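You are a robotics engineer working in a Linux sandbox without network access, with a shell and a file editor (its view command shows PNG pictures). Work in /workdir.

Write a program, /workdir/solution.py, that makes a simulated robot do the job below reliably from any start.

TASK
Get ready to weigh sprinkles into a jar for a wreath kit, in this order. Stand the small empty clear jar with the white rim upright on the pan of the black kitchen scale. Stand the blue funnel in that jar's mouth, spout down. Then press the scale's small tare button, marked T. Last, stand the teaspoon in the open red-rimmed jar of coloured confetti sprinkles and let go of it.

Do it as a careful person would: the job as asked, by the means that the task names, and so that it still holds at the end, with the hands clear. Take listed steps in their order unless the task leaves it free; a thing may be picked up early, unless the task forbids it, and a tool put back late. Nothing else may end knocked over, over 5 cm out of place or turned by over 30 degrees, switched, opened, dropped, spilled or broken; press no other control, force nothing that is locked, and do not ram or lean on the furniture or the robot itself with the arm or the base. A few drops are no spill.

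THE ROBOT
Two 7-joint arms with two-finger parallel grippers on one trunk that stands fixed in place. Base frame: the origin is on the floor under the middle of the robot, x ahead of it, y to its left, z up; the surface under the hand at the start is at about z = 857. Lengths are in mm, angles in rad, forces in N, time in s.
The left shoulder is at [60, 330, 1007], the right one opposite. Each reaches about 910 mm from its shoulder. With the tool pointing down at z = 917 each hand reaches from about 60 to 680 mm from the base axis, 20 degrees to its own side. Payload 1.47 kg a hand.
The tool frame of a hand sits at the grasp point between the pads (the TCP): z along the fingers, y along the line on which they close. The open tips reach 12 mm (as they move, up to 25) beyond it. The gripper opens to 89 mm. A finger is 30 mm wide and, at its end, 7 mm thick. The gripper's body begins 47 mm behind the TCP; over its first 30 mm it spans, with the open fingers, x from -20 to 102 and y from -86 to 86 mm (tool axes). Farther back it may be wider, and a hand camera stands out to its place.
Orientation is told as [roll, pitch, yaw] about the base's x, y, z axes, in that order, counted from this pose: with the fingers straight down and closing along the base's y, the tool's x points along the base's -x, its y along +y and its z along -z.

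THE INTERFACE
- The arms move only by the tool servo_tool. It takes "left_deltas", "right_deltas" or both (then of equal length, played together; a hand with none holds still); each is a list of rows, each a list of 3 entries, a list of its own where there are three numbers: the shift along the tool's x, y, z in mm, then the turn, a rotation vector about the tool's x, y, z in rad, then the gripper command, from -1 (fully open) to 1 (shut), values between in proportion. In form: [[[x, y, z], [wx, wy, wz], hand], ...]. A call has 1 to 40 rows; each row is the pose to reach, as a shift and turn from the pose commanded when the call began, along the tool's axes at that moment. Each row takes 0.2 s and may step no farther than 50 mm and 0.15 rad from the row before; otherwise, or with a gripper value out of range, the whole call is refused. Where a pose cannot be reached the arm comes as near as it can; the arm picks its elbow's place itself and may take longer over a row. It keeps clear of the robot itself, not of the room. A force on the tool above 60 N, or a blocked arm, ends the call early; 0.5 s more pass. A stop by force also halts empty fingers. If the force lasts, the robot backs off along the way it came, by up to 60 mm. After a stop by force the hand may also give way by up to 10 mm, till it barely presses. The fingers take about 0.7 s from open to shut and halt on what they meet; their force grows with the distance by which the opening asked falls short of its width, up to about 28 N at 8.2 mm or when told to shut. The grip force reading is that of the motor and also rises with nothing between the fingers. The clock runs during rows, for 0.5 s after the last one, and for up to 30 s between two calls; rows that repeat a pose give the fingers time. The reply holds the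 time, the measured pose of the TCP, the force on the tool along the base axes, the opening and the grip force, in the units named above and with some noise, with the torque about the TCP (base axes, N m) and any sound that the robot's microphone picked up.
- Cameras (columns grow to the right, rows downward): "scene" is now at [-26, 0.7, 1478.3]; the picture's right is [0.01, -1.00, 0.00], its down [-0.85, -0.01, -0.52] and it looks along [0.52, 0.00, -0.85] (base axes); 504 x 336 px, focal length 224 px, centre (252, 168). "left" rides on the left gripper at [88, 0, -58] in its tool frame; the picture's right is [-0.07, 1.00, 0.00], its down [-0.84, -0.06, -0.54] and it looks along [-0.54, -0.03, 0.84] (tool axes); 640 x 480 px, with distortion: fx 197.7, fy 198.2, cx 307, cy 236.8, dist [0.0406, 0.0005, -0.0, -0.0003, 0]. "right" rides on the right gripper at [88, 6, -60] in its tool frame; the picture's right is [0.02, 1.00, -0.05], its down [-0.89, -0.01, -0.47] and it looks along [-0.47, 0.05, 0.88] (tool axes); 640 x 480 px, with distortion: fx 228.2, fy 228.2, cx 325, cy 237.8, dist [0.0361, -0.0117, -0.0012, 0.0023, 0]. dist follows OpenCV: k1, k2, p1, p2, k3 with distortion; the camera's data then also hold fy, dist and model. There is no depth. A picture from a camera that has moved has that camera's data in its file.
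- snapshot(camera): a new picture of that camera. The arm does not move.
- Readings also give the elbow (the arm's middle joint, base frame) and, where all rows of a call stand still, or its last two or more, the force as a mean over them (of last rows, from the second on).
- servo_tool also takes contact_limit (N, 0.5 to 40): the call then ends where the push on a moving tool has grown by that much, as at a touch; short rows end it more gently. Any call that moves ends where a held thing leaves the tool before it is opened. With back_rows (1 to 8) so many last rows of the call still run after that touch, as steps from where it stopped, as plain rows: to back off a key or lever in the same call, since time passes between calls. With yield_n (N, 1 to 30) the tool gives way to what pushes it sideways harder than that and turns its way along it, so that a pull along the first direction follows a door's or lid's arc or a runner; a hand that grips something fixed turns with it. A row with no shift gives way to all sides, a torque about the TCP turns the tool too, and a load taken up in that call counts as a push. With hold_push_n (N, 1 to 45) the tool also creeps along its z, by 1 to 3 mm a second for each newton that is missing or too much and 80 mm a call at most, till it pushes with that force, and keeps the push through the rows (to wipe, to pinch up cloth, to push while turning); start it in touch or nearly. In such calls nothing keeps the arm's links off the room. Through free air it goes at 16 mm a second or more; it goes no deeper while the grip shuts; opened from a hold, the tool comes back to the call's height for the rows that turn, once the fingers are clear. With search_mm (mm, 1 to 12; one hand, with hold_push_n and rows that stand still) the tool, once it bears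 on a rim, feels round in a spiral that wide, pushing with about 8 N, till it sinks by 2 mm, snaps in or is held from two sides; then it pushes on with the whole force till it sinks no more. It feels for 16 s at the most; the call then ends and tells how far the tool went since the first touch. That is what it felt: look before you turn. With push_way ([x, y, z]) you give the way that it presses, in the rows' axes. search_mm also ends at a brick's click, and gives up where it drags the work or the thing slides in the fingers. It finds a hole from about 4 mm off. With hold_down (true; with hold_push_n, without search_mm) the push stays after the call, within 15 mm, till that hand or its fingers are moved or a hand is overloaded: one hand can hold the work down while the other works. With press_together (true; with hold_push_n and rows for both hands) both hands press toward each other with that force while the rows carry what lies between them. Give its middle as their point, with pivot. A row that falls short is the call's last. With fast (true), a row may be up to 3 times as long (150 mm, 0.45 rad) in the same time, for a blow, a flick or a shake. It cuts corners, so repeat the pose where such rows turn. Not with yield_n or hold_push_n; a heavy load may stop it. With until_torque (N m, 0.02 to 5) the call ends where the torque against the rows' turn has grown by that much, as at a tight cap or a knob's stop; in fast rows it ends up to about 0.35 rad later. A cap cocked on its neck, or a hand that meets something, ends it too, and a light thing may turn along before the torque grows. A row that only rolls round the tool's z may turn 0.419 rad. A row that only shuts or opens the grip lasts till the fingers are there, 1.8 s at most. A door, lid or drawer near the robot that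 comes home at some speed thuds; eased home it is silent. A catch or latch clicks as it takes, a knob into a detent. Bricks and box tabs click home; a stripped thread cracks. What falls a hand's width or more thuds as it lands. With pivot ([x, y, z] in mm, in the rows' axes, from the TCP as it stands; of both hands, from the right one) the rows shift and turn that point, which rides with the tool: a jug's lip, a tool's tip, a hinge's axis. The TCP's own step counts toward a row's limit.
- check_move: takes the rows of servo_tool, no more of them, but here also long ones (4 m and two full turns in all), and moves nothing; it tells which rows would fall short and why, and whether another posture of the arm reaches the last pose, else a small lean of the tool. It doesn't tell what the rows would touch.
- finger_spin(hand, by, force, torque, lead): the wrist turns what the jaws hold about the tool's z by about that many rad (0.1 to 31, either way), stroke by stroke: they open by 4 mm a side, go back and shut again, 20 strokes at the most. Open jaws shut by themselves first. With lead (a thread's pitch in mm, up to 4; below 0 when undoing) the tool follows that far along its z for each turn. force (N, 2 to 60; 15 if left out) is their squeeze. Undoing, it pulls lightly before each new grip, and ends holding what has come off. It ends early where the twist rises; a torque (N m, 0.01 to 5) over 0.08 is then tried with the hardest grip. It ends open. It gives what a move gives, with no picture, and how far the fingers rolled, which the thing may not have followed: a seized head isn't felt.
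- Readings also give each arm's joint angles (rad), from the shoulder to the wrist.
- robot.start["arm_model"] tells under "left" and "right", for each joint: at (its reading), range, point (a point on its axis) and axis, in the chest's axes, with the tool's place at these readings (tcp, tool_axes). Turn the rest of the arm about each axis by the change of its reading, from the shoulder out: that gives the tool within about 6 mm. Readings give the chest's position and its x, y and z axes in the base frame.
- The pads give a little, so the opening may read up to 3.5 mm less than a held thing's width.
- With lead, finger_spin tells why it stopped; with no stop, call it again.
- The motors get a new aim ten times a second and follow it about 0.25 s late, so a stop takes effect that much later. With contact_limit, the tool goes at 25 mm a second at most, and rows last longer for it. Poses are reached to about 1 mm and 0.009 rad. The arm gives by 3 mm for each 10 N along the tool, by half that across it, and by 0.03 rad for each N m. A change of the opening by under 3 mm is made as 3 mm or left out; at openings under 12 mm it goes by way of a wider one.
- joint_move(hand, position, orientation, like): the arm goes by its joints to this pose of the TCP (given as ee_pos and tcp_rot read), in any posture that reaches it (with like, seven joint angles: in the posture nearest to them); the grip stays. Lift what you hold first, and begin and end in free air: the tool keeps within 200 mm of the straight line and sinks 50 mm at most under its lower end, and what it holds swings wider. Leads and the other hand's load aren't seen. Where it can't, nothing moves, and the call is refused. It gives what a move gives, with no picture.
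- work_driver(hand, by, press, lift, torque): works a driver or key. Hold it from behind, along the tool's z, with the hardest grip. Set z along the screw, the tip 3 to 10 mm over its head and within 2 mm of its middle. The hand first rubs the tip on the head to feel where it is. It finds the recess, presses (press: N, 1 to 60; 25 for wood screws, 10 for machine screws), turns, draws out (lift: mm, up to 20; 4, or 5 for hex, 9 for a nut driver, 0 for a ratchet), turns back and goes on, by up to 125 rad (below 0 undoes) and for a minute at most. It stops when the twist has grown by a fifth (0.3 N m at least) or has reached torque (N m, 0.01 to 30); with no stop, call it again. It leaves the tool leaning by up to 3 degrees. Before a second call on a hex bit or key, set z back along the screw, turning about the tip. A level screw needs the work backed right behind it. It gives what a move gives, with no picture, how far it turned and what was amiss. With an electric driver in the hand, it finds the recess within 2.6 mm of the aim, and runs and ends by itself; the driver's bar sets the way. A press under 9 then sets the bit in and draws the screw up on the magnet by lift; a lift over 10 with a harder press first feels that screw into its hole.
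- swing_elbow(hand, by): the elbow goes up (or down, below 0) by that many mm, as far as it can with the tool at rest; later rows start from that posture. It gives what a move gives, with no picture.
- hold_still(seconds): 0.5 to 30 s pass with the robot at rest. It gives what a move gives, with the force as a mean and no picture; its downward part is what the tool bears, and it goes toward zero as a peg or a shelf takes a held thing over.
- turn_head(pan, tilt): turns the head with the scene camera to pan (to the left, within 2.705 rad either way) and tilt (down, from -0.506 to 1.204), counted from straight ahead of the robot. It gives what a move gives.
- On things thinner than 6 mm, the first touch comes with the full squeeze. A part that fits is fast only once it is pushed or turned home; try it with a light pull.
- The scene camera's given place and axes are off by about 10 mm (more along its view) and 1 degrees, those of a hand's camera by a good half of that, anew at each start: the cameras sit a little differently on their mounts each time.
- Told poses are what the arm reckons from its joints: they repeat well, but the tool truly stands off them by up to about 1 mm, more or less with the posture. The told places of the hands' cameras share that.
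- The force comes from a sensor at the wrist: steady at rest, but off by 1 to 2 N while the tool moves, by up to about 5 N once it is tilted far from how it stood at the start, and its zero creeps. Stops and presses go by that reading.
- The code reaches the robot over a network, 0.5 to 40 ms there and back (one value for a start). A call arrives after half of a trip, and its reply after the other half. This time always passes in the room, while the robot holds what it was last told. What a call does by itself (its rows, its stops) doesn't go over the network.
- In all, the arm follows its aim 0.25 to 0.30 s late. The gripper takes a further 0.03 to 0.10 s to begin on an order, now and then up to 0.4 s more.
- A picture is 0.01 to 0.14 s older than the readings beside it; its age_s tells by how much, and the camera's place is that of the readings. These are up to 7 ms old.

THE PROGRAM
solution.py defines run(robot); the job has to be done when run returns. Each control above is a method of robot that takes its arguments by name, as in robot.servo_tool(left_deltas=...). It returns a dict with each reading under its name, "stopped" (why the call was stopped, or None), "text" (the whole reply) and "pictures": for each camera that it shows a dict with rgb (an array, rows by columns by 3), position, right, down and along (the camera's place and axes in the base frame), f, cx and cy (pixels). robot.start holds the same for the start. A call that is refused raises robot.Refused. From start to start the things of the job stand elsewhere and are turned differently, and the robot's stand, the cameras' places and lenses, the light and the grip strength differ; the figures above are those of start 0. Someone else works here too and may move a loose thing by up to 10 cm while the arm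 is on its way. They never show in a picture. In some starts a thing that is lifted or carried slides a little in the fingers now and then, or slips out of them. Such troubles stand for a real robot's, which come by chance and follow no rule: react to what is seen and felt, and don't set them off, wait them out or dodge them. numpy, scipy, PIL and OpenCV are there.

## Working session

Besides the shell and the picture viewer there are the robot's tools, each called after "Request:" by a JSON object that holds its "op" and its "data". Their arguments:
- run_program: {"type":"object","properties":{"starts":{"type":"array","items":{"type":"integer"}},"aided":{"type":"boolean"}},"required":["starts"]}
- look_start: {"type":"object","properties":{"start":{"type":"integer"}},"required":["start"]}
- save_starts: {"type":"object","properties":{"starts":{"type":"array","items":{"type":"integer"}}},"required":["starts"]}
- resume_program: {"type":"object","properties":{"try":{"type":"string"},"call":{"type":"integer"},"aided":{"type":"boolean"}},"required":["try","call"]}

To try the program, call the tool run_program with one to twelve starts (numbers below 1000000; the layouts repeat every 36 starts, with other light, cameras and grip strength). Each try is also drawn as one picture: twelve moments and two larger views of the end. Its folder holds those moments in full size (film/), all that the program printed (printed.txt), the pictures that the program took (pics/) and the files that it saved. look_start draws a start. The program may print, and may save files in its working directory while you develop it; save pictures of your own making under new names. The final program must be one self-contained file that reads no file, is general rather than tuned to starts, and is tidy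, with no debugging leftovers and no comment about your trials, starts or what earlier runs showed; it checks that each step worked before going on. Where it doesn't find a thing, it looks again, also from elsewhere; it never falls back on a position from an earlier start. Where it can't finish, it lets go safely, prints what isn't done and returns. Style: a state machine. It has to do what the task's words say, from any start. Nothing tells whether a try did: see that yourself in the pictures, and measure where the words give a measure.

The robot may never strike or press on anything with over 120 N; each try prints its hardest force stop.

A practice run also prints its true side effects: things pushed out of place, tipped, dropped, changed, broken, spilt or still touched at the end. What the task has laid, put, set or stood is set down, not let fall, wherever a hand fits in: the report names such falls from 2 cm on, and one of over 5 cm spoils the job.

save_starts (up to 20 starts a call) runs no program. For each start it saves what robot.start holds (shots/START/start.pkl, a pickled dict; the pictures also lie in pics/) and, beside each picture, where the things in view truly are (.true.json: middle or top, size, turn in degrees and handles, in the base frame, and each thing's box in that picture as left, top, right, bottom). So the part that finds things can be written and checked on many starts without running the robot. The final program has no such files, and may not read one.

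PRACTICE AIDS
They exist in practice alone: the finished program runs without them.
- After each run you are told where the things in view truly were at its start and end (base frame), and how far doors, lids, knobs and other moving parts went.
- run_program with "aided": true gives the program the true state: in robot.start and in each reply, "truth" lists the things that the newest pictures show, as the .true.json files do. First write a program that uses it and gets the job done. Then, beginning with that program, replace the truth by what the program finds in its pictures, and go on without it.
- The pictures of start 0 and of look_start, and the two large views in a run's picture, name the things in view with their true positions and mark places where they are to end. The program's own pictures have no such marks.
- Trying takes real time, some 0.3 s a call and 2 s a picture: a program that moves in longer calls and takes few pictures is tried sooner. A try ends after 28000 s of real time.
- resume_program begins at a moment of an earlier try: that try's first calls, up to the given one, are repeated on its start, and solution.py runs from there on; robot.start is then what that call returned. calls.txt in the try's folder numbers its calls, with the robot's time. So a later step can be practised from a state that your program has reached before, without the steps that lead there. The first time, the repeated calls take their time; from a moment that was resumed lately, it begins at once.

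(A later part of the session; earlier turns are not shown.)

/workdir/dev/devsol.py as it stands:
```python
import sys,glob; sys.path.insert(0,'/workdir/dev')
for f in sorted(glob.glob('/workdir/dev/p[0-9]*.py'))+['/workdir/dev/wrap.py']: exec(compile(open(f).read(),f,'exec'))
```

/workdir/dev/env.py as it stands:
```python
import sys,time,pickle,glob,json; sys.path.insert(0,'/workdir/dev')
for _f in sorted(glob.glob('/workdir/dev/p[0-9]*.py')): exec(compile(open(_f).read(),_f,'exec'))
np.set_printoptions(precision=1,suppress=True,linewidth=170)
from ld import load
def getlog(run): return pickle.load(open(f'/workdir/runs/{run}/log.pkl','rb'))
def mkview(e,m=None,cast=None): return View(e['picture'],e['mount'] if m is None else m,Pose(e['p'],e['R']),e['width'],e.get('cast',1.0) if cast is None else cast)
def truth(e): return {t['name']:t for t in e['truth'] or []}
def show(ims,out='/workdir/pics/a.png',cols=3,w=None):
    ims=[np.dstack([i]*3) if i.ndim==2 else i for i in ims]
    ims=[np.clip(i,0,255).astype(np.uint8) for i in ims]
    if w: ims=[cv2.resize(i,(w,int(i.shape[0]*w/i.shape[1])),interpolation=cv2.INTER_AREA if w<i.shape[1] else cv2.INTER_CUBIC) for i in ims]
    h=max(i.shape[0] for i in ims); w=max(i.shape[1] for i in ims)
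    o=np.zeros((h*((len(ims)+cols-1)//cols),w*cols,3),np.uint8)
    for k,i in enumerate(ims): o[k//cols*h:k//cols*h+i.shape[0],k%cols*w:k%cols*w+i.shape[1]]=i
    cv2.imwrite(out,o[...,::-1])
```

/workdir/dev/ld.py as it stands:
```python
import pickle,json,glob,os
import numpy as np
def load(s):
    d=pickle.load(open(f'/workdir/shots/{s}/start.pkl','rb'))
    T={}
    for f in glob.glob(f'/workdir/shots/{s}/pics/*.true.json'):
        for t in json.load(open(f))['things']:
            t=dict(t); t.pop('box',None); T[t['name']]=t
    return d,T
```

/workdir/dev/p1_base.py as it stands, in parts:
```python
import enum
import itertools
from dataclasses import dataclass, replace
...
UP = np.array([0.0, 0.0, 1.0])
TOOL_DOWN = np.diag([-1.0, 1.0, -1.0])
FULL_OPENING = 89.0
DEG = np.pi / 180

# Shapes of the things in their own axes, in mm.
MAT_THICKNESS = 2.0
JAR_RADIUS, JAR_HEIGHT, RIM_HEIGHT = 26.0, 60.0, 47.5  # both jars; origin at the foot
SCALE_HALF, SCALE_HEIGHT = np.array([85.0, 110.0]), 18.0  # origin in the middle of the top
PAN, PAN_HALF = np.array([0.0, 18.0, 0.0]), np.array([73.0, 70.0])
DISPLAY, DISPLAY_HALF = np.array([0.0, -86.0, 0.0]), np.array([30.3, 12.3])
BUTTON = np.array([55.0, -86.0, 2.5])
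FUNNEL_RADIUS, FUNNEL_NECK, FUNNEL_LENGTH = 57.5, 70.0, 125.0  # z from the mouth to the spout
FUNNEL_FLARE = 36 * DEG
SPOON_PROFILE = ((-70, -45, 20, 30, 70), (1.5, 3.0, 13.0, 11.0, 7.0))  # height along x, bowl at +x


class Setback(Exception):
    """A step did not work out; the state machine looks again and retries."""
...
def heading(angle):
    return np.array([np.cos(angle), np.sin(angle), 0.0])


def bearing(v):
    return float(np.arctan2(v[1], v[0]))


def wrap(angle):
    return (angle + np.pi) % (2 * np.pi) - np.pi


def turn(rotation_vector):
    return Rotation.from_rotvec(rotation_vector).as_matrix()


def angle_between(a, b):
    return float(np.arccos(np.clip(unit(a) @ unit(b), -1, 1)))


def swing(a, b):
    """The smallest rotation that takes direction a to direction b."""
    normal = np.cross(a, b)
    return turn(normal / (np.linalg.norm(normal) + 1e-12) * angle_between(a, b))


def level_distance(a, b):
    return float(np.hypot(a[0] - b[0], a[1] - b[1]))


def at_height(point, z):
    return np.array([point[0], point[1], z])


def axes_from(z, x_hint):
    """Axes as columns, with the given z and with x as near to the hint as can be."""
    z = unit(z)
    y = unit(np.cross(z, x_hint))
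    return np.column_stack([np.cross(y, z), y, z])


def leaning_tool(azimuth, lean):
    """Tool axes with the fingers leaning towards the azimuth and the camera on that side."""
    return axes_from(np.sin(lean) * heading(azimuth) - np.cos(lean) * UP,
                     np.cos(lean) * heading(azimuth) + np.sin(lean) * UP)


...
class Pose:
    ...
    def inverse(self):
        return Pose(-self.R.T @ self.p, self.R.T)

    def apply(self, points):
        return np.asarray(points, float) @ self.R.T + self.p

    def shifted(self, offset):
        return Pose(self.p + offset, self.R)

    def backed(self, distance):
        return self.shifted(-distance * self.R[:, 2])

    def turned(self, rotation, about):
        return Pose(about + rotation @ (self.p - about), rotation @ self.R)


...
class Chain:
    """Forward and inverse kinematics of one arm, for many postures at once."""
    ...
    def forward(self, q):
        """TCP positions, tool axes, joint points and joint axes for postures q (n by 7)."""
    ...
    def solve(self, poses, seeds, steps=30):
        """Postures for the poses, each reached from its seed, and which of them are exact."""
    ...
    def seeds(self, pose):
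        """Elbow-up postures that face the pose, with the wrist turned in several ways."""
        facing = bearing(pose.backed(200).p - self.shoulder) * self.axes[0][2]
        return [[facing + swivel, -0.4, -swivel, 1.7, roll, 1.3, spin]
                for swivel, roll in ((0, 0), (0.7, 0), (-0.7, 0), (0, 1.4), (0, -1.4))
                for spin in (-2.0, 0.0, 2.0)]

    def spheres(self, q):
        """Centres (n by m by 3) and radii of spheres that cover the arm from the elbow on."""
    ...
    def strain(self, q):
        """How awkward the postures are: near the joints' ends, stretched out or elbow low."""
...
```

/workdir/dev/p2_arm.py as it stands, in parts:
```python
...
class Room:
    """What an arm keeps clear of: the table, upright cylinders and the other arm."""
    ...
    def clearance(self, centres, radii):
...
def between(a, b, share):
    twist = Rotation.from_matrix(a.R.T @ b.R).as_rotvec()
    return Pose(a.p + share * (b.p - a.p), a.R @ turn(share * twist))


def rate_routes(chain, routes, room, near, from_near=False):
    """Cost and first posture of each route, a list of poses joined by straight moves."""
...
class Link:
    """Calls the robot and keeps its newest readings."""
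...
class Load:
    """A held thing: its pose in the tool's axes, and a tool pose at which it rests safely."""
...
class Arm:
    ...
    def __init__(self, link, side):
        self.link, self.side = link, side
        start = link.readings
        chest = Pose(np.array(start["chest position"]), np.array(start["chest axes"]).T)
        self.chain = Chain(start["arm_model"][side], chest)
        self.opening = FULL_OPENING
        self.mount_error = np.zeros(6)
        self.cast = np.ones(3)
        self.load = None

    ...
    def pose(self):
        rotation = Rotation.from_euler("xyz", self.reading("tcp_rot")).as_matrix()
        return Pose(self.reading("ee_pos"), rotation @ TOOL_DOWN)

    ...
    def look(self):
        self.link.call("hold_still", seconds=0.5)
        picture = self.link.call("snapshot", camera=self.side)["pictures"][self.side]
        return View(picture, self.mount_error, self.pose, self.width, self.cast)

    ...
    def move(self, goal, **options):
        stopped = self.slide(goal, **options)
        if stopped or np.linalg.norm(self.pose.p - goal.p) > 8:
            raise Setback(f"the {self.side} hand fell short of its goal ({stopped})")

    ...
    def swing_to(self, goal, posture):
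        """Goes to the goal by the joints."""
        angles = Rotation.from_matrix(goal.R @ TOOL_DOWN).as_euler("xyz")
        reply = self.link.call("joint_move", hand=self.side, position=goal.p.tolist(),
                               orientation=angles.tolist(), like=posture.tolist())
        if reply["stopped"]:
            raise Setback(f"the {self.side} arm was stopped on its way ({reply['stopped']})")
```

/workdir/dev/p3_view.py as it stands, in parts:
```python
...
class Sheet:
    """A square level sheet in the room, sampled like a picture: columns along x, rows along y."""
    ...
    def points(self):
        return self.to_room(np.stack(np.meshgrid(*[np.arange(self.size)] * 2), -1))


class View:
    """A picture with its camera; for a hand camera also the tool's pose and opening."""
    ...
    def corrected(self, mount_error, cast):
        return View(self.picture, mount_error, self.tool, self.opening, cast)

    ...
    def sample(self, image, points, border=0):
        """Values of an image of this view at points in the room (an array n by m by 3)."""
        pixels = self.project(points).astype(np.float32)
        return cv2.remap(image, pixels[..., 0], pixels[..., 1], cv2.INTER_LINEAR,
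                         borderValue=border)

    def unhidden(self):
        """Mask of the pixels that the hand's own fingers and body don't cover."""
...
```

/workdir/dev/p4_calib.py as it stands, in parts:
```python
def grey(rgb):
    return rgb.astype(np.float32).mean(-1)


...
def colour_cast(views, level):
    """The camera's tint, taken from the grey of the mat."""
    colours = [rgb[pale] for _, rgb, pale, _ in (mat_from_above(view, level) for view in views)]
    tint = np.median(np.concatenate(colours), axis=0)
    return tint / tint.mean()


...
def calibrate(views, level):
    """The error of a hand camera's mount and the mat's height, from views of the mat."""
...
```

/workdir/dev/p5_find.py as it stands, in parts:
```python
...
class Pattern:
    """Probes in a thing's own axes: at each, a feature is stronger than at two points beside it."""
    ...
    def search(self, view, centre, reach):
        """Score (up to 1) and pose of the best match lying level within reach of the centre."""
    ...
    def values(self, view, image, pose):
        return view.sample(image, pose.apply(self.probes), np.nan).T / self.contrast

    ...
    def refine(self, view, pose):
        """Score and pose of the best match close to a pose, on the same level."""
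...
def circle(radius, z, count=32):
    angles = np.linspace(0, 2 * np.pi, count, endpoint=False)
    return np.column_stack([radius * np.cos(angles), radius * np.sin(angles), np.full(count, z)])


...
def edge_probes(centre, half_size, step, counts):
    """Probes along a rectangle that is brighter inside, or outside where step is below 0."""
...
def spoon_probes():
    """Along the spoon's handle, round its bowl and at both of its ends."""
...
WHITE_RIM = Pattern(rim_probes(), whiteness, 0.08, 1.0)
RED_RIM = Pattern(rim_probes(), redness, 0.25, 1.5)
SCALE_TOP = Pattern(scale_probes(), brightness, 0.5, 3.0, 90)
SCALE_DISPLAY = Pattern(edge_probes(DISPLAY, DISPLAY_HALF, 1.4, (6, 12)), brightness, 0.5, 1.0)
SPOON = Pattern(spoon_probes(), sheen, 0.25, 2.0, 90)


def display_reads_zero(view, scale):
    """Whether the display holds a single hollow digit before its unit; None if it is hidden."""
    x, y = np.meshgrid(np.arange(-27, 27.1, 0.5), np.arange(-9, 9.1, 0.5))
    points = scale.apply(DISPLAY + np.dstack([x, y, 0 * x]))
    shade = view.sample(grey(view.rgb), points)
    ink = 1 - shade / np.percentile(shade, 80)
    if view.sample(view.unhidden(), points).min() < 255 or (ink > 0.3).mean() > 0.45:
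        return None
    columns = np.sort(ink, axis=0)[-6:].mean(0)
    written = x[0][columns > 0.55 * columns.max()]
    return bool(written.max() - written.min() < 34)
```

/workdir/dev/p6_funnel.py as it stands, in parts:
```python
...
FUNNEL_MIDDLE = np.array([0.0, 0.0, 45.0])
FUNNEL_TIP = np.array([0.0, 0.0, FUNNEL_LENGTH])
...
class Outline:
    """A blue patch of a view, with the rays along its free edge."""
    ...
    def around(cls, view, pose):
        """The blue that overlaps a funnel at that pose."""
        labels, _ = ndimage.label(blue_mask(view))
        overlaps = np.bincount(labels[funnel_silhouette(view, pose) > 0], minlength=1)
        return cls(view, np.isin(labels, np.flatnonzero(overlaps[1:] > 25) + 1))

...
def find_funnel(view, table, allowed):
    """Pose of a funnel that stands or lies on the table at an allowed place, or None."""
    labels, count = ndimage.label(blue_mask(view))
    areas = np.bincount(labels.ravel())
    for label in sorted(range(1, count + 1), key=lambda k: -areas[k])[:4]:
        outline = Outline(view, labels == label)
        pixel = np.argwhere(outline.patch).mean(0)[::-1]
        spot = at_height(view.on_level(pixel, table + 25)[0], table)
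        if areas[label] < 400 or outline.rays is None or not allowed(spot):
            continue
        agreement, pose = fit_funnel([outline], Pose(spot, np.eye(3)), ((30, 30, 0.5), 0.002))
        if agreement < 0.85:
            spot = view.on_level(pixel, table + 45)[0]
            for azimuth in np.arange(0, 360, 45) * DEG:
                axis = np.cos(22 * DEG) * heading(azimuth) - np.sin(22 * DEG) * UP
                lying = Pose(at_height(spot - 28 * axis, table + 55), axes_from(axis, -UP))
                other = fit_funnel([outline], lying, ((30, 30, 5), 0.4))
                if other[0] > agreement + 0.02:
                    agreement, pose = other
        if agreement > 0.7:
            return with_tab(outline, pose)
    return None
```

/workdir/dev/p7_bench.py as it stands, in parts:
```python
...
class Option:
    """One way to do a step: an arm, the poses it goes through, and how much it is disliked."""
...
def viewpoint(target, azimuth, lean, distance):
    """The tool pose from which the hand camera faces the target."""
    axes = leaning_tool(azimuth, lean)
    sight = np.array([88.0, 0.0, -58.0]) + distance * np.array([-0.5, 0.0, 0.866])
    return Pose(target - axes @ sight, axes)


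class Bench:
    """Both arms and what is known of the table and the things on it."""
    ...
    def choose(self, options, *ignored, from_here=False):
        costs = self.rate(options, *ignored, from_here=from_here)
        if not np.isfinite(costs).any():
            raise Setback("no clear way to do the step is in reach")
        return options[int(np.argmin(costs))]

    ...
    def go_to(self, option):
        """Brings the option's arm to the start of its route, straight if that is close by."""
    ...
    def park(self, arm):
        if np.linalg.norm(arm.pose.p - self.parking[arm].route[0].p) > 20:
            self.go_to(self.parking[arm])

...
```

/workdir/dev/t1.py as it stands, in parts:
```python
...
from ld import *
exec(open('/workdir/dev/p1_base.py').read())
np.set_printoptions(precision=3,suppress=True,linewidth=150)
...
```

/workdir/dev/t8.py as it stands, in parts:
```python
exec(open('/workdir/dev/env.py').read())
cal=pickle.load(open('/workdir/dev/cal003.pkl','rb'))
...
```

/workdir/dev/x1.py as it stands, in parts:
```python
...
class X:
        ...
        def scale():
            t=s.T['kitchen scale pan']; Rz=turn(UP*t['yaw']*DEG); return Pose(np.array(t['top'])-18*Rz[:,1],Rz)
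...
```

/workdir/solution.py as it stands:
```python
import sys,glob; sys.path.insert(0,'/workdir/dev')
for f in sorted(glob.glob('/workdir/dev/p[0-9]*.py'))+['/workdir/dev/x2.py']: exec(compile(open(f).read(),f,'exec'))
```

Request:
{"op": "run_program", "data": {"starts": [0], "aided": true}}

```text
start 0: the program crashed; ended at 3 s after 2 calls; force stops 0; side effects: none; picture: runs/006_start0/film.png
truly, at the start (base frame, mm): empty kit jar middle [646.0, 112.0, 888.0], turned 66.0 degrees; kitchen scale pan top [569.0, -99.0, 876.0], turned 109.0 degrees; funnel middle [314.0, -339.0, 919.0], turned 170.0 degrees; kitchen scale tare button middle [650.0, -14.0, 878.0], slid to -0.0 (shut 0.0, open 2.0); teaspoon middle [394.0, 26.0, 864.0], turned -4.0 degrees; confetti sprinkles jar middle [253.0, 432.0, 886.0], turned 138.0 degrees; kitchen scale middle [586.0, -93.0, 867.0], turned 109.0 degrees; cutting mat middle [755.0, 261.0, 857.0], turned -83.0 degrees
truly, at the end (base frame, mm): empty kit jar middle [646.0, 112.0, 888.0], turned 66.0 degrees; kitchen scale pan top [569.0, -99.0, 876.0], turned 109.0 degrees; funnel middle [314.0, -339.0, 919.0], turned 170.0 degrees; kitchen scale tare button middle [650.0, -14.0, 878.0], slid to -0.0 (shut 0.0, open 2.0); teaspoon middle [394.0, 26.0, 864.0], turned -4.0 degrees; confetti sprinkles jar middle [253.0, 432.0, 886.0], turned 138.0 degrees; left mouse button middle [562.0, 596.0, 883.0], slid to -0.0 (shut 0.0, open 1.0); scroll wheel middle [554.0, 608.0, 880.0], turned to 0.0 degrees (shut 0.0, open 360.0); right mouse button middle [556.0, 623.0, 883.0], slid to -0.0 (shut 0.0, open 1.0); computer mouse middle [587.0, 616.0, 877.0], turned -77.0 degrees; wire clip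 jaw middle [617.0, 527.0, 868.0], turned to -0.0 degrees (shut 0.0, open 30.0); wire clip middle [614.0, 549.0, 864.0], turned 79.0 degrees; wire clip middle [625.0, 530.0, 870.0], turned -95.0 degrees; wire clip jaw middle [622.0, 551.0, 864.0], turned to -0.0 degrees (shut 0.0, open 30.0); wire clip middle [634.0, 571.0, 864.0], turned 82.0 degrees; wire clip jaw middle [642.0, 573.0, 864.0], turned to -0.0 degrees (shut 0.0, open 30.0)
truly, parts that move: kitchen scale tare button slides from 0 (shut) to 2 (open) mm: -0 at the start, -0 to -0 on the way, -0 at the end; left mouse button slides from 0 (shut) to 1 (open) mm: -0 at the start, -0 to -0 on the way, -0 at the end; scroll wheel turns from 0 (shut) to 360 (open) degrees: 0 at the start, 0 to 0 on the way, 0 at the end; right mouse button slides from 0 (shut) to 1 (open) mm: -0 at the start, -0 to -0 on the way, -0 at the end; wire clip jaw turns from 0 (shut) to 30 (open) degrees: -0 at the start, -0 to -0 on the way, -0 at the end; wire clip jaw turns from 0 (shut) to 30 (open) degrees: -0 at the start, -0 to -0 on the way, -0 at the end; wire clip jaw turns from 0 (shut) to 30 (open) degrees: -0 at the start, -0 to -0 on the way, -0 at the end
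Traceback (most recent call last):
  File "/workdir/dev/p2_arm.py", line 63, in call
    reply = getattr(self.robot, control)(**arguments)
Refused: it found no way there; nothing moved

The above exception was the direct cause of the following exception:

Traceback (most recent call last):
  File "/workdir/dev/x2.py", line 7, in run
    o=b.choose([Option(R,[viewpoint(tgt,90*DEG,115*DEG,300)]),Option(R,[viewpoint(tgt,70*DEG,115*DEG,300)]),Option(R,[viewpoint(tgt,60*DEG,115*DEG,300)])]); b.go_to(o)
                                                                                                                                                             ~~~~~~~^^^
  File "/workdir/dev/p7_bench.py", line 109, in go_to
    arm.swing_to(pose, posture)
    ~~~~~~~~~~~~^^^^^^^^^^^^^^^
  File "/workdir/dev/p2_arm.py", line 147, in swing_to
    reply = self.link.call("joint_move", hand=self.side, position=goal.p.tolist(),
  File "/workdir/dev/p2_arm.py", line 65, in call
    raise Setback(f"{control} was refused: {refusal}") from refusal
<run_path>.Setback: joint_move was refused: it found no way there; nothing moved
```

```bash
cd /workdir && cat > dev/x2.py <<'E'
def run(robot):
    import pickle
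    b=Bench(robot); out=[]
    L,R=b.left,b.right
    b.park(L)
    tgt=np.array([400,160,1130.])
    opts=[Option(R,[R.pose,viewpoint(tgt,a*DEG,l*DEG,300)],abs(l-115)/30) for a in (50,60,70,80,90) for l in (95,105,115)]
    o=b.choose(opts,from_here=True); R.move(o.route[1])
    az=bearing(o.route[1].R[:,2])
    for a in (az-90*DEG,az):
        p=Pose(np.array([400,160,1020.]),leaning_tool(a,0))
        oo=b.choose([Option(L,[p])]); b.go_to(oo)
        v=R.look(); out.append((v.picture,L.pose.p,L.pose.R,L.posture))
    pickle.dump(out,open('x2.pkl','wb'))
E
```

```text
(no output)
```

Request:
{"op": "run_program", "data": {"starts": [0], "aided": true}}

```text
start 0: the program ran to its end; ended at 20 s after 11 calls; force stops 0; side effects: none; picture: runs/007_start0/film.png
truly, at the start (base frame, mm): empty kit jar middle [646.0, 112.0, 888.0], turned 66.0 degrees; kitchen scale pan top [569.0, -99.0, 876.0], turned 109.0 degrees; funnel middle [314.0, -339.0, 919.0], turned 170.0 degrees; kitchen scale tare button middle [650.0, -14.0, 878.0], slid to -0.0 (shut 0.0, open 2.0); teaspoon middle [394.0, 26.0, 864.0], turned -4.0 degrees; confetti sprinkles jar middle [253.0, 432.0, 886.0], turned 138.0 degrees; kitchen scale middle [586.0, -93.0, 867.0], turned 109.0 degrees; cutting mat middle [755.0, 261.0, 857.0], turned -83.0 degrees
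truly, at the end (base frame, mm): empty kit jar middle [646.0, 112.0, 888.0], turned 66.0 degrees; kitchen scale pan top [569.0, -99.0, 876.0], turned 109.0 degrees; funnel middle [314.0, -339.0, 919.0], turned 170.0 degrees; kitchen scale tare button middle [650.0, -14.0, 878.0], slid to -0.0 (shut 0.0, open 2.0); teaspoon middle [394.0, 26.0, 864.0], turned -4.0 degrees; confetti sprinkles jar middle [253.0, 432.0, 886.0], turned 138.0 degrees; kitchen scale middle [586.0, -93.0, 867.0], turned 109.0 degrees; cutting mat middle [755.0, 261.0, 857.0], turned -83.0 degrees; zip tie middle [791.0, 170.0, 886.0]; zip tie middle [800.0, 124.0, 886.0]; zip tie head end middle [798.0, 177.0, 878.0]; zip tie head end middle [809.0, 131.0, 878.0]; zip tie middle [822.0, 193.0, 886.0]
truly, parts that move: kitchen scale tare button slides from 0 (shut) to 2 (open) mm: -0 at the start, -0 to -0 on the way, -0 at the end; left mouse button slides from 0 (shut) to 1 (open) mm: -0 at the start, -0 to -0 on the way, -0 at the end; scroll wheel turns from 0 (shut) to 360 (open) degrees: 0 at the start, 0 to 0 on the way, 0 at the end; right mouse button slides from 0 (shut) to 1 (open) mm: -0 at the start, -0 to -0 on the way, -0 at the end; wire clip jaw turns from 0 (shut) to 30 (open) degrees: -0 at the start, -0 to -0 on the way, -0 at the end; wire clip jaw turns from 0 (shut) to 30 (open) degrees: -0 at the start, -0 to -0 on the way, -0 at the end; wire clip jaw turns from 0 (shut) to 30 (open) degrees: -0 at the start, -0 to -0 on the way, -0 at the end
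```

```bash
cd /workdir && cat > /tmp/a.py <<'E'
exec(open('/workdir/dev/env.py').read())
out=pickle.load(open('runs/007_start0/x2.pkl','rb'))
m=[e for e in getlog('005_start0') if e['side']=='right'][-1]['mount']
ims=[]
for k,(pic,p,R,q) in enumerate(out):
    v=View(pic,m); T=Pose(p,R)
    u,z=np.meshgrid(np.arange(-160,160,0.5),np.arange(-380,50,0.5))
    pts=np.dstack([u,0*u,z]) if k==0 else np.dstack([0*u,u,z])
    im=v.sample(v.rgb,T.apply(pts)); im=(255*(im/255.)**0.6).astype(np.uint8)
    for x,y,zz,r in Chain.HAND:
        cv2.circle(im,(int(((x if k==0 else y)+160)*2),int((zz+380)*2)),int(r*2),(255,255,0),1)
    for zz in range(-350,50,50): cv2.putText(im,str(zz),(0,int((zz+380)*2)),0,0.5,(0,255,255)); cv2.line(im,(0,(zz+380)*2),(30,(zz+380)*2),(0,255,255))
    for uu in range(-150,151,50): cv2.putText(im,str(uu),((uu+160)*2,850),0,0.5,(0,255,255)); cv2.line(im,((uu+160)*2,830),((uu+160)*2,860),(0,255,255))
    ims.append(im)
show(ims,cols=2)
E
python3 /tmp/a.py
```

```text
(no output)
```

View /workdir/pics/a.png

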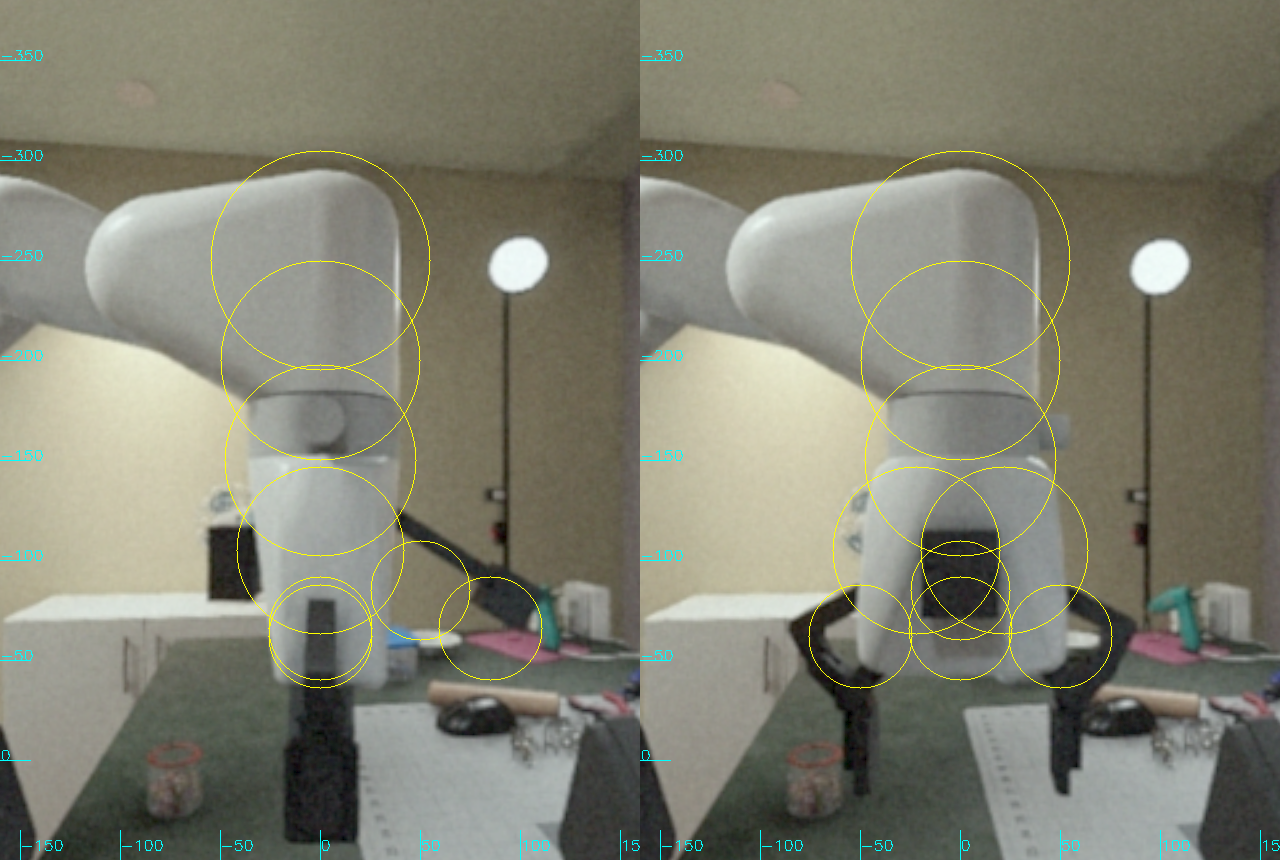

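```bash
cd /workdir && cp dev/devsol.py solution.py && cat dev/ld.py && cat > /tmp/a.py <<'E'
exec(open('/workdir/dev/env.py').read())
def boxdist(p,t):
    a=np.radians(t.get('yaw',0)); d=np.array(p[:2])-t['centre'][:2]
    l=np.array([d[0]*np.cos(a)+d[1]*np.sin(a),-d[0]*np.sin(a)+d[1]*np.cos(a)])
    return np.linalg.norm(np.maximum(np.abs(l)-np.array(t['size'][:2])/2,0))
for s in range(20):
    T=[]
    for f in glob.glob(f'shots/{s}/pics/*.true.json'):
        j=json.load(open(f)); T+= j if isinstance(j,list) else j['things']
    D={t['name']:t for t in T}
    sc=D.get('kitchen scale')
    if not sc: print(s,'no scale'); continue
    P=Pose(np.array(sc['centre'])+[0,0,9],turn(sc['yaw']*DEG*UP)); b=P.apply(BUTTON); j=P.apply([-4,26,0])
    near={}
    for t in T:
        if 'size' in t and 'centre' in t and len(t['size'])==3 and t['name'] not in('kitchen scale','cutting mat','empty kit jar','funnel','teaspoon'):
            d=boxdist(b,t)
            if d<170: near[t['name']]=min(near.get(t['name'],(999,)),(round(d),round(t['foot_top_z'][1]-sc['foot_top_z'][0])))
    print(s,'scale',P.p[:2],sc['yaw'],'btn',b[:2],'dR %.0f dL %.0f'%(level_distance(b,[60,-330]),level_distance(b,[60,330])),'jar dL %.0f'%level_distance(j,[60,330]),near)
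E
python3 /tmp/a.py
```

```text
import pickle,json,glob,os
import numpy as np
def load(s):
    d=pickle.load(open(f'/workdir/shots/{s}/start.pkl','rb'))
    T={}
    for f in glob.glob(f'/workdir/shots/{s}/pics/*.true.json'):
        for t in json.load(open(f))['things']:
            t=dict(t); t.pop('box',None); T[t['name']]=t
    return d,T
0 scale [586. -93.] 109.0 btn [649.4 -13. ] dR 669 dL 682 jar dL 665 {}
1 scale [ 552. -206.] 87.0 btn [ 640.8 -155.6] dR 606 dL 757 jar dL 712 {}
2 scale [ 581. -225.] -105.0 btn [ 483.7 -255.9] dR 430 dL 723 jar dL 781 {}
3 scale [ 591. -112.] 33.0 btn [ 684.  -154.2] dR 648 dL 790 jar dL 665 {}
4 scale [554. -59.] -7.0 btn [ 598.1 -151.1] dR 567 dL 722 jar dL 612 {}
5 scale [ 533. -209.] 12.0 btn [ 604.7 -281.7] dR 547 dL 819 jar dL 693 {}
6 scale [ 572. -183.] -95.0 btn [ 481.5 -230.3] dR 433 dL 701 jar dL 742 {}
7 scale [ 591. -123.] -96.0 btn [ 499.7 -168.7] dR 468 dL 665 jar dL 717 {}
8 scale [ 553. -131.] 167.0 btn [518.8 -34.8] dR 546 dL 586 jar dL 692 {'confetti sprinkles jar': (142, 58)}
9 scale [ 524. -213.] -19.0 btn [ 548.  -312.2] dR 488 dL 807 jar dL 698 {}
10 no scale
11 scale [577. -60.] 174.0 btn [531.3  31.3] dR 594 dL 558 jar dL 665 {}
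12 scale [ 611. -189.] 154.0 btn [599.3 -87.6] dR 591 dL 682 jar dL 769 {}
13 scale [607. -86.] 0.0 btn [ 662. -172.] dR 622 dL 784 jar dL 669 {}
14 scale [594. -99.] -101.0 btn [ 499.1 -136.6] dR 480 dL 641 jar dL 706 {}
15 scale [ 615. -134.] 90.0 btn [701. -79.] dR 688 dL 760 jar dL 706 {}
16 scale [ 576. -150.] 165.0 btn [545.1 -52.7] dR 559 dL 618 jar dL 721 {}
17 scale [ 574. -144.] 163.0 btn [546.5 -45.7] dR 564 dL 615 jar dL 714 {}
18 scale [ 623. -127.] 4.0 btn [ 683.9 -209. ] dR 635 dL 824 jar dL 705 {}
19 scale [ 649. -136.] -110.0 btn [ 549.4 -158.3] dR 519 dL 691 jar dL 775 {}
```

```bash
cd /workdir && cat > /tmp/a.py <<'E'
exec(open('/workdir/dev/env.py').read())
ims=[]
for s in range(20):
    d,T=load(s)
    if s<3: print(T.get('red hat mesh square'))
    v=View(d['pictures']['scene'])
    sh=Sheet(np.array([600,-190,885.]),260,1.8)
    im=v.sample(v.rgb,sh.points()); im=np.ascontiguousarray(np.rot90((255*(im/255.)**0.6).astype(np.uint8))[:, ::-1])
    cv2.putText(im,str(s),(3,18),0,0.6,(255,255,0),2); ims.append(im)
show(ims,cols=5)
E
python3 /tmp/a.py
```

```text
None
None
None
```

View /workdir/pics/a.png

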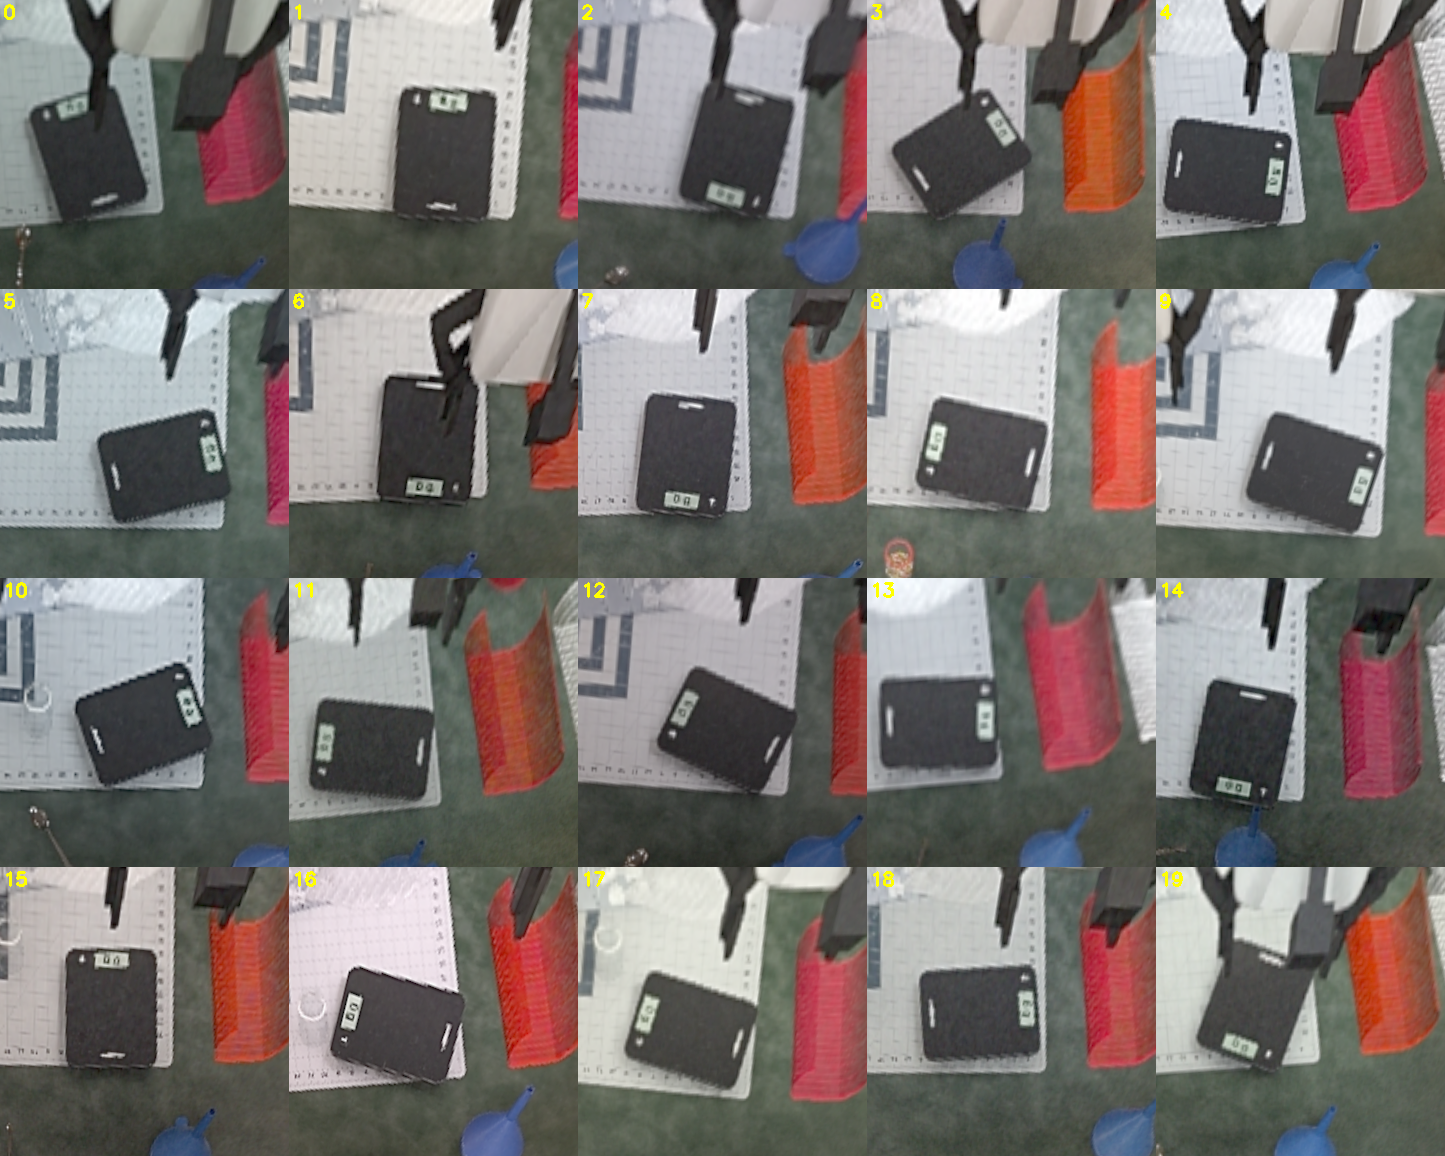

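```bash
cd /workdir/dev && cat > p7_bench.py <<'E'


# ---------------------------------------------------------------- moving and looking about

@dataclass
class Option:
    """One way to do a step: an arm, the poses it goes through, and how much it is disliked."""
    arm: Arm
    route: list
    penalty: float = 0.0
    opening: float = FULL_OPENING
    posture: np.ndarray = None


def in_work_area(point):
    return 120 < point[0] < 860 and abs(point[1]) < 640


def viewpoint(target, azimuth, lean, distance):
    """The tool pose from which the hand camera faces the target."""
    axes = leaning_tool(azimuth, lean)
    sight = np.array([88.0, 0.0, -58.0]) + distance * np.array([-0.5, 0.0, 0.866])
    return Pose(target - axes @ sight, axes)


def displacement(name, before, after):
    """How far a thing has moved, leaving out turns that don't show."""
    marks = {"jar": [[0, 0, 0], JAR_HEIGHT * UP], "sprinkles": [[0, 0, 0]],
             "funnel": [[0, 0, 0], FUNNEL_TIP]}.get(name, [[-60, 0, 0], [60, 0, 0]])
    return float(np.linalg.norm(after.apply(marks) - before.apply(marks), axis=1).max())


class Bench:
    """Both arms and what is known of the table and the things on it."""

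    # Patterns to search and to refine with, height of the thing's origin, least score.
    LOOKS = {"jar": (WHITE_RIM, WHITE_RIM, MAT_THICKNESS, 0.55),
             "sprinkles": (RED_RIM, RED_RIM, 0.0, 0.5),
             "scale": (SCALE_TOP, SCALE_DISPLAY, MAT_THICKNESS + SCALE_HEIGHT, 0.72),
             "spoon": (SPOON, SPOON, 0.0, 0.8)}
    # Upright cylinders that cover each thing: a point of it, the radius, the rise over the point.
    BULK = {"jar": [([0, 0, 30], 28, 30)],
            "sprinkles": [([0, 0, 30], 28, 30)],
            "spoon": [([-55, 0, 0], 15, 4), ([0, 0, 0], 15, 12), ([48, 0, 0], 22, 14)],
            "scale": [([x, y, 0], 48, 2) for x in (-44, 44) for y in (-70, -24, 24, 70)],
            "funnel": [(point, 24, 5) for point in circle(54, 0, 12)]
            + [([0, 0, z], radius, 8) for z, radius in ((0, 40), (30, 40), (65, 25), (120, 10))]}
    SEARCH_SPOTS = ((340, 60), (340, 340), (600, 280), (620, 0), (600, -260), (330, -330))

    def __init__(self, robot):
        self.link = Link(robot)
        self.left, self.right = self.arms = [Arm(self.link, side) for side in ("left", "right")]
        self.table = 857.0
        self.things = {}
        self.last_places = {}
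        self.variety = 0.0
        self.dice = np.random.default_rng(0)
        self.parking = {}
        for arm in self.arms:
            spot = np.array([350, np.sign(arm.chain.shoulder[1]) * 510, self.table + 300])
            pose = Pose(spot, leaning_tool(0, 5 * DEG))
            posture = arm.chain.solve([pose], arm.chain.seeds(pose)[1:2])[0][0]
            self.parking[arm] = Option(arm, [pose], posture=posture)

    def other(self, arm):
        return self.right if arm is self.left else self.left

    def on_pan(self, point, margin=0.0):
        offset = self.things["scale"].inverse().apply(point) - PAN
        return bool((np.abs(offset[:2]) < PAN_HALF - margin).all() and offset[2] > -9)

    # ---- planning

    def posts(self, *ignored):
        held = [arm.load.name for arm in self.arms if arm.load]
        return [(pose.apply(point), radius, pose.apply(point)[2] + rise)
                for name, pose in self.things.items() if name not in (*ignored, *held)
                for point, radius, rise in self.BULK[name]]

    def room(self, arm, *ignored):
        parked = self.parking[self.other(arm)]
        centres, radii = parked.arm.chain.spheres(parked.posture[None])
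        shoulders = [(each.chain.shoulder, 70, each.chain.shoulder[2] + 70) for each in self.arms]
        return Room(self.table, self.posts(*ignored) + shoulders, centres[0], radii)

    def cramped(self, grip, opening, name):
        """A penalty for fingers that come near other things than the one they take."""
        corners = [[x, side * (opening / 2 + thickness), z] for x in (-15, 15) for side in (-1, 1)
                   for z, thickness in ((18, 8), (-25, 16))]
        return max(0.0, 10 - post_distance(grip.apply(corners), self.posts(name)).min())

    def carry_height(self, start, end, radius):
        """The level that clears all things beside the straight way from start to end."""
        line = np.linspace(start, end, 25)
        tops = [top for centre, size, top in self.posts()
                if np.linalg.norm((line - centre)[:, :2], axis=1).min() < size + radius]
        return max([self.table, *tops]) + 22

    def rate(self, options, *ignored, from_here=False):
        """The cost of each option; each is also given the posture to begin it in."""
        costs = np.full(len(options), np.inf)
        for arm in self.arms:
            own = [k for k, option in enumerate(options) if option.arm is arm]
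            if own:
                costs[own], postures = rate_routes(
                    arm.chain, [options[k].route for k in own], options[0].opening,
                    self.room(arm, *ignored), arm.posture, from_here)
                for k, posture in zip(own, postures):
                    options[k].posture = posture
        return costs + [option.penalty + self.variety * self.dice.random() for option in options]

    def choose(self, options, *ignored, from_here=False):
        costs = self.rate(options, *ignored, from_here=from_here)
        if not np.isfinite(costs).any():
            raise Setback("no clear way to do the step is in reach")
        return options[int(np.argmin(costs))]

    # ---- moving

    def overhead(self, arm, pose, posture):
        """A pose and posture over the given ones, high enough to swing about in."""
        height = max(pose.p[2], self.table + (290 if arm.load else 235))
        inward = heading(bearing(arm.chain.shoulder - pose.p))
        poses = [Pose(at_height(pose.p, height) + pull * inward, pose.R)
                 for pull in (0, 30, 60, 100, 150)]
        postures, exact = arm.chain.solve(poses, [posture] * len(poses))
        best = np.argmin(arm.chain.strain(postures) + 1e3 * ~exact + np.arange(len(poses)))
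        return poses[best], postures[best]

    def swing_over(self, arm, pose, posture, splits=2):
        """Goes by the joints; in two halves where the robot finds no way in one."""
        try:
            arm.swing_to(pose, posture)
        except Refusal:
            if not splits:
                raise
            halfway = (arm.posture + posture) / 2
            (place,), (axes,), _, _ = arm.chain.forward(halfway[None])
            self.swing_over(arm, *self.overhead(arm, Pose(place, axes), halfway), splits - 1)
            self.swing_over(arm, pose, posture, splits - 1)

    def go_to(self, option):
        """Brings the option's arm to the start of its route, straight if that is close by."""
        arm, goal = option.arm, option.route[0]
        postures = np.linspace(arm.posture, option.posture, 8)
        room = self.room(arm)
        if (np.abs(option.posture - arm.posture).max() > 0.5
                or room.clearance(*arm.chain.spheres(postures, option.opening)).min() < 0
                or room.clearance(np.linspace(arm.pose.p, goal.p, 10), 30.0) < 0):
            pose, _ = self.overhead(arm, arm.pose, arm.posture)
            if pose.p[2] > arm.pose.p[2] + 5:
                arm.move(pose)
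            self.swing_over(arm, *self.overhead(arm, goal, option.posture))
        if not arm.load and arm.opening != option.opening:
            arm.grip(option.opening)
        if (np.linalg.norm(arm.pose.p - goal.p) > 2
                or np.abs(option.posture - arm.posture).max() > 0.02):
            arm.move(goal)

    def park(self, arm):
        if np.linalg.norm(arm.pose.p - self.parking[arm].route[0].p) > 20:
            self.go_to(self.parking[arm])

    def withdraw(self, arm):
        """Frees an empty hand from whatever it has met, and parks it."""
        if arm.width > arm.opening + 2.5:
            arm.grip(min(arm.width + 20, FULL_OPENING), rows=5)
        if arm.pose.p[2] < self.table + 200:
            arm.slide(arm.pose.backed(50), step=8)
        self.park(arm)

    def begin(self, options, *ignored):
        """Picks the best option, parks the other arm and goes to the start of the route."""
        option = self.choose(options, *ignored)
        self.park(self.other(option.arm))
        self.go_to(option)
        return option

    # ---- looking

    def look_down(self, target, distance, sideways=0.0):
        """A picture of the target from above, taken by a free hand."""
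        options = [Option(arm, [viewpoint(target, bearing(target - arm.chain.shoulder) + sideways
                                          + skew * DEG, lean * DEG, distance)],
                          abs(lean - (10 if sideways else 25)) / 40 + abs(skew) / 100
                          + level_distance(arm.pose.p, target) / 1000)
                   for arm in self.arms if not arm.load
                   for lean in (-10, 10, 25, 45) for skew in (-40, 0, 40)]
        return self.begin(options).arm.look()

    def sight(self, name, view, near=None):
        """How surely the view shows the thing (1 and more is sure), and its pose."""
        centre, reach = (view.camera.p, 300.0) if near is None else (near, 130.0)
        if name == "funnel":
            agreement, pose = find_funnel(view, self.table, in_work_area)
            return agreement / 0.7, pose
        rough, fine, height, least = self.LOOKS[name]
        score, pose = rough.search(view, at_height(centre, self.table + height), reach)
        if name == "jar" and "scale" in self.things:
            raised_score, raised = rough.search(view, self.things["scale"].p, 120.0)
            if raised_score > score - 0.15 and self.on_pan(raised.p, -15):
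                score, pose = raised_score, raised
        fine_score, pose = fine.refine(view, pose)
        return in_work_area(pose.p) * (score + fine_score) / 2 / least, pose

    def update(self, name, view):
        """Finds the thing near where it was; returns how far it is from there, or infinity."""
        before = self.things[name]
        sureness, pose = self.sight(name, view, before.p)
        if sureness < 0.7:
            return np.inf
        moved = displacement(name, before, pose)
        if moved < STILL and (sureness < 1 or name == "scale"):
            return moved
        if sureness < 1:
            return np.inf
        self.things[name] = pose
        return moved

    def lose(self, name):
        self.last_places[name] = self.things.pop(name).p

    def pose_of(self, name):
        """The thing's pose; if it is lost, it is looked for where it was, then all over."""
        if name in self.things:
            return self.things[name]
        spots = [at_height(spot, self.table) for spot in self.SEARCH_SPOTS]
        if name in self.last_places:
            near = at_height(self.last_places[name], self.table)
            spots = sorted([near, *spots], key=lambda spot: level_distance(spot, near))
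        looks = [(spots[0], 290, 0.0), (spots[0], 290, 60 * DEG)]
        looks += [(spot, 340, sideways) for sideways in (0.0, -60 * DEG) for spot in spots]
        for look in looks:
            sureness, pose = self.sight(name, self.look_down(*look))
            if sureness >= 1:
                self.things[name] = pose
                return pose
        raise Setback(f"the {name} is nowhere to be seen")

    def close_in(self, name, options_for):
        """Goes before the thing until a look shows it in place; returns arm and fitted route."""
        seen_from_elsewhere = False
        for _ in range(5):
            before = self.pose_of(name)
            option = self.begin(options_for(before), name)
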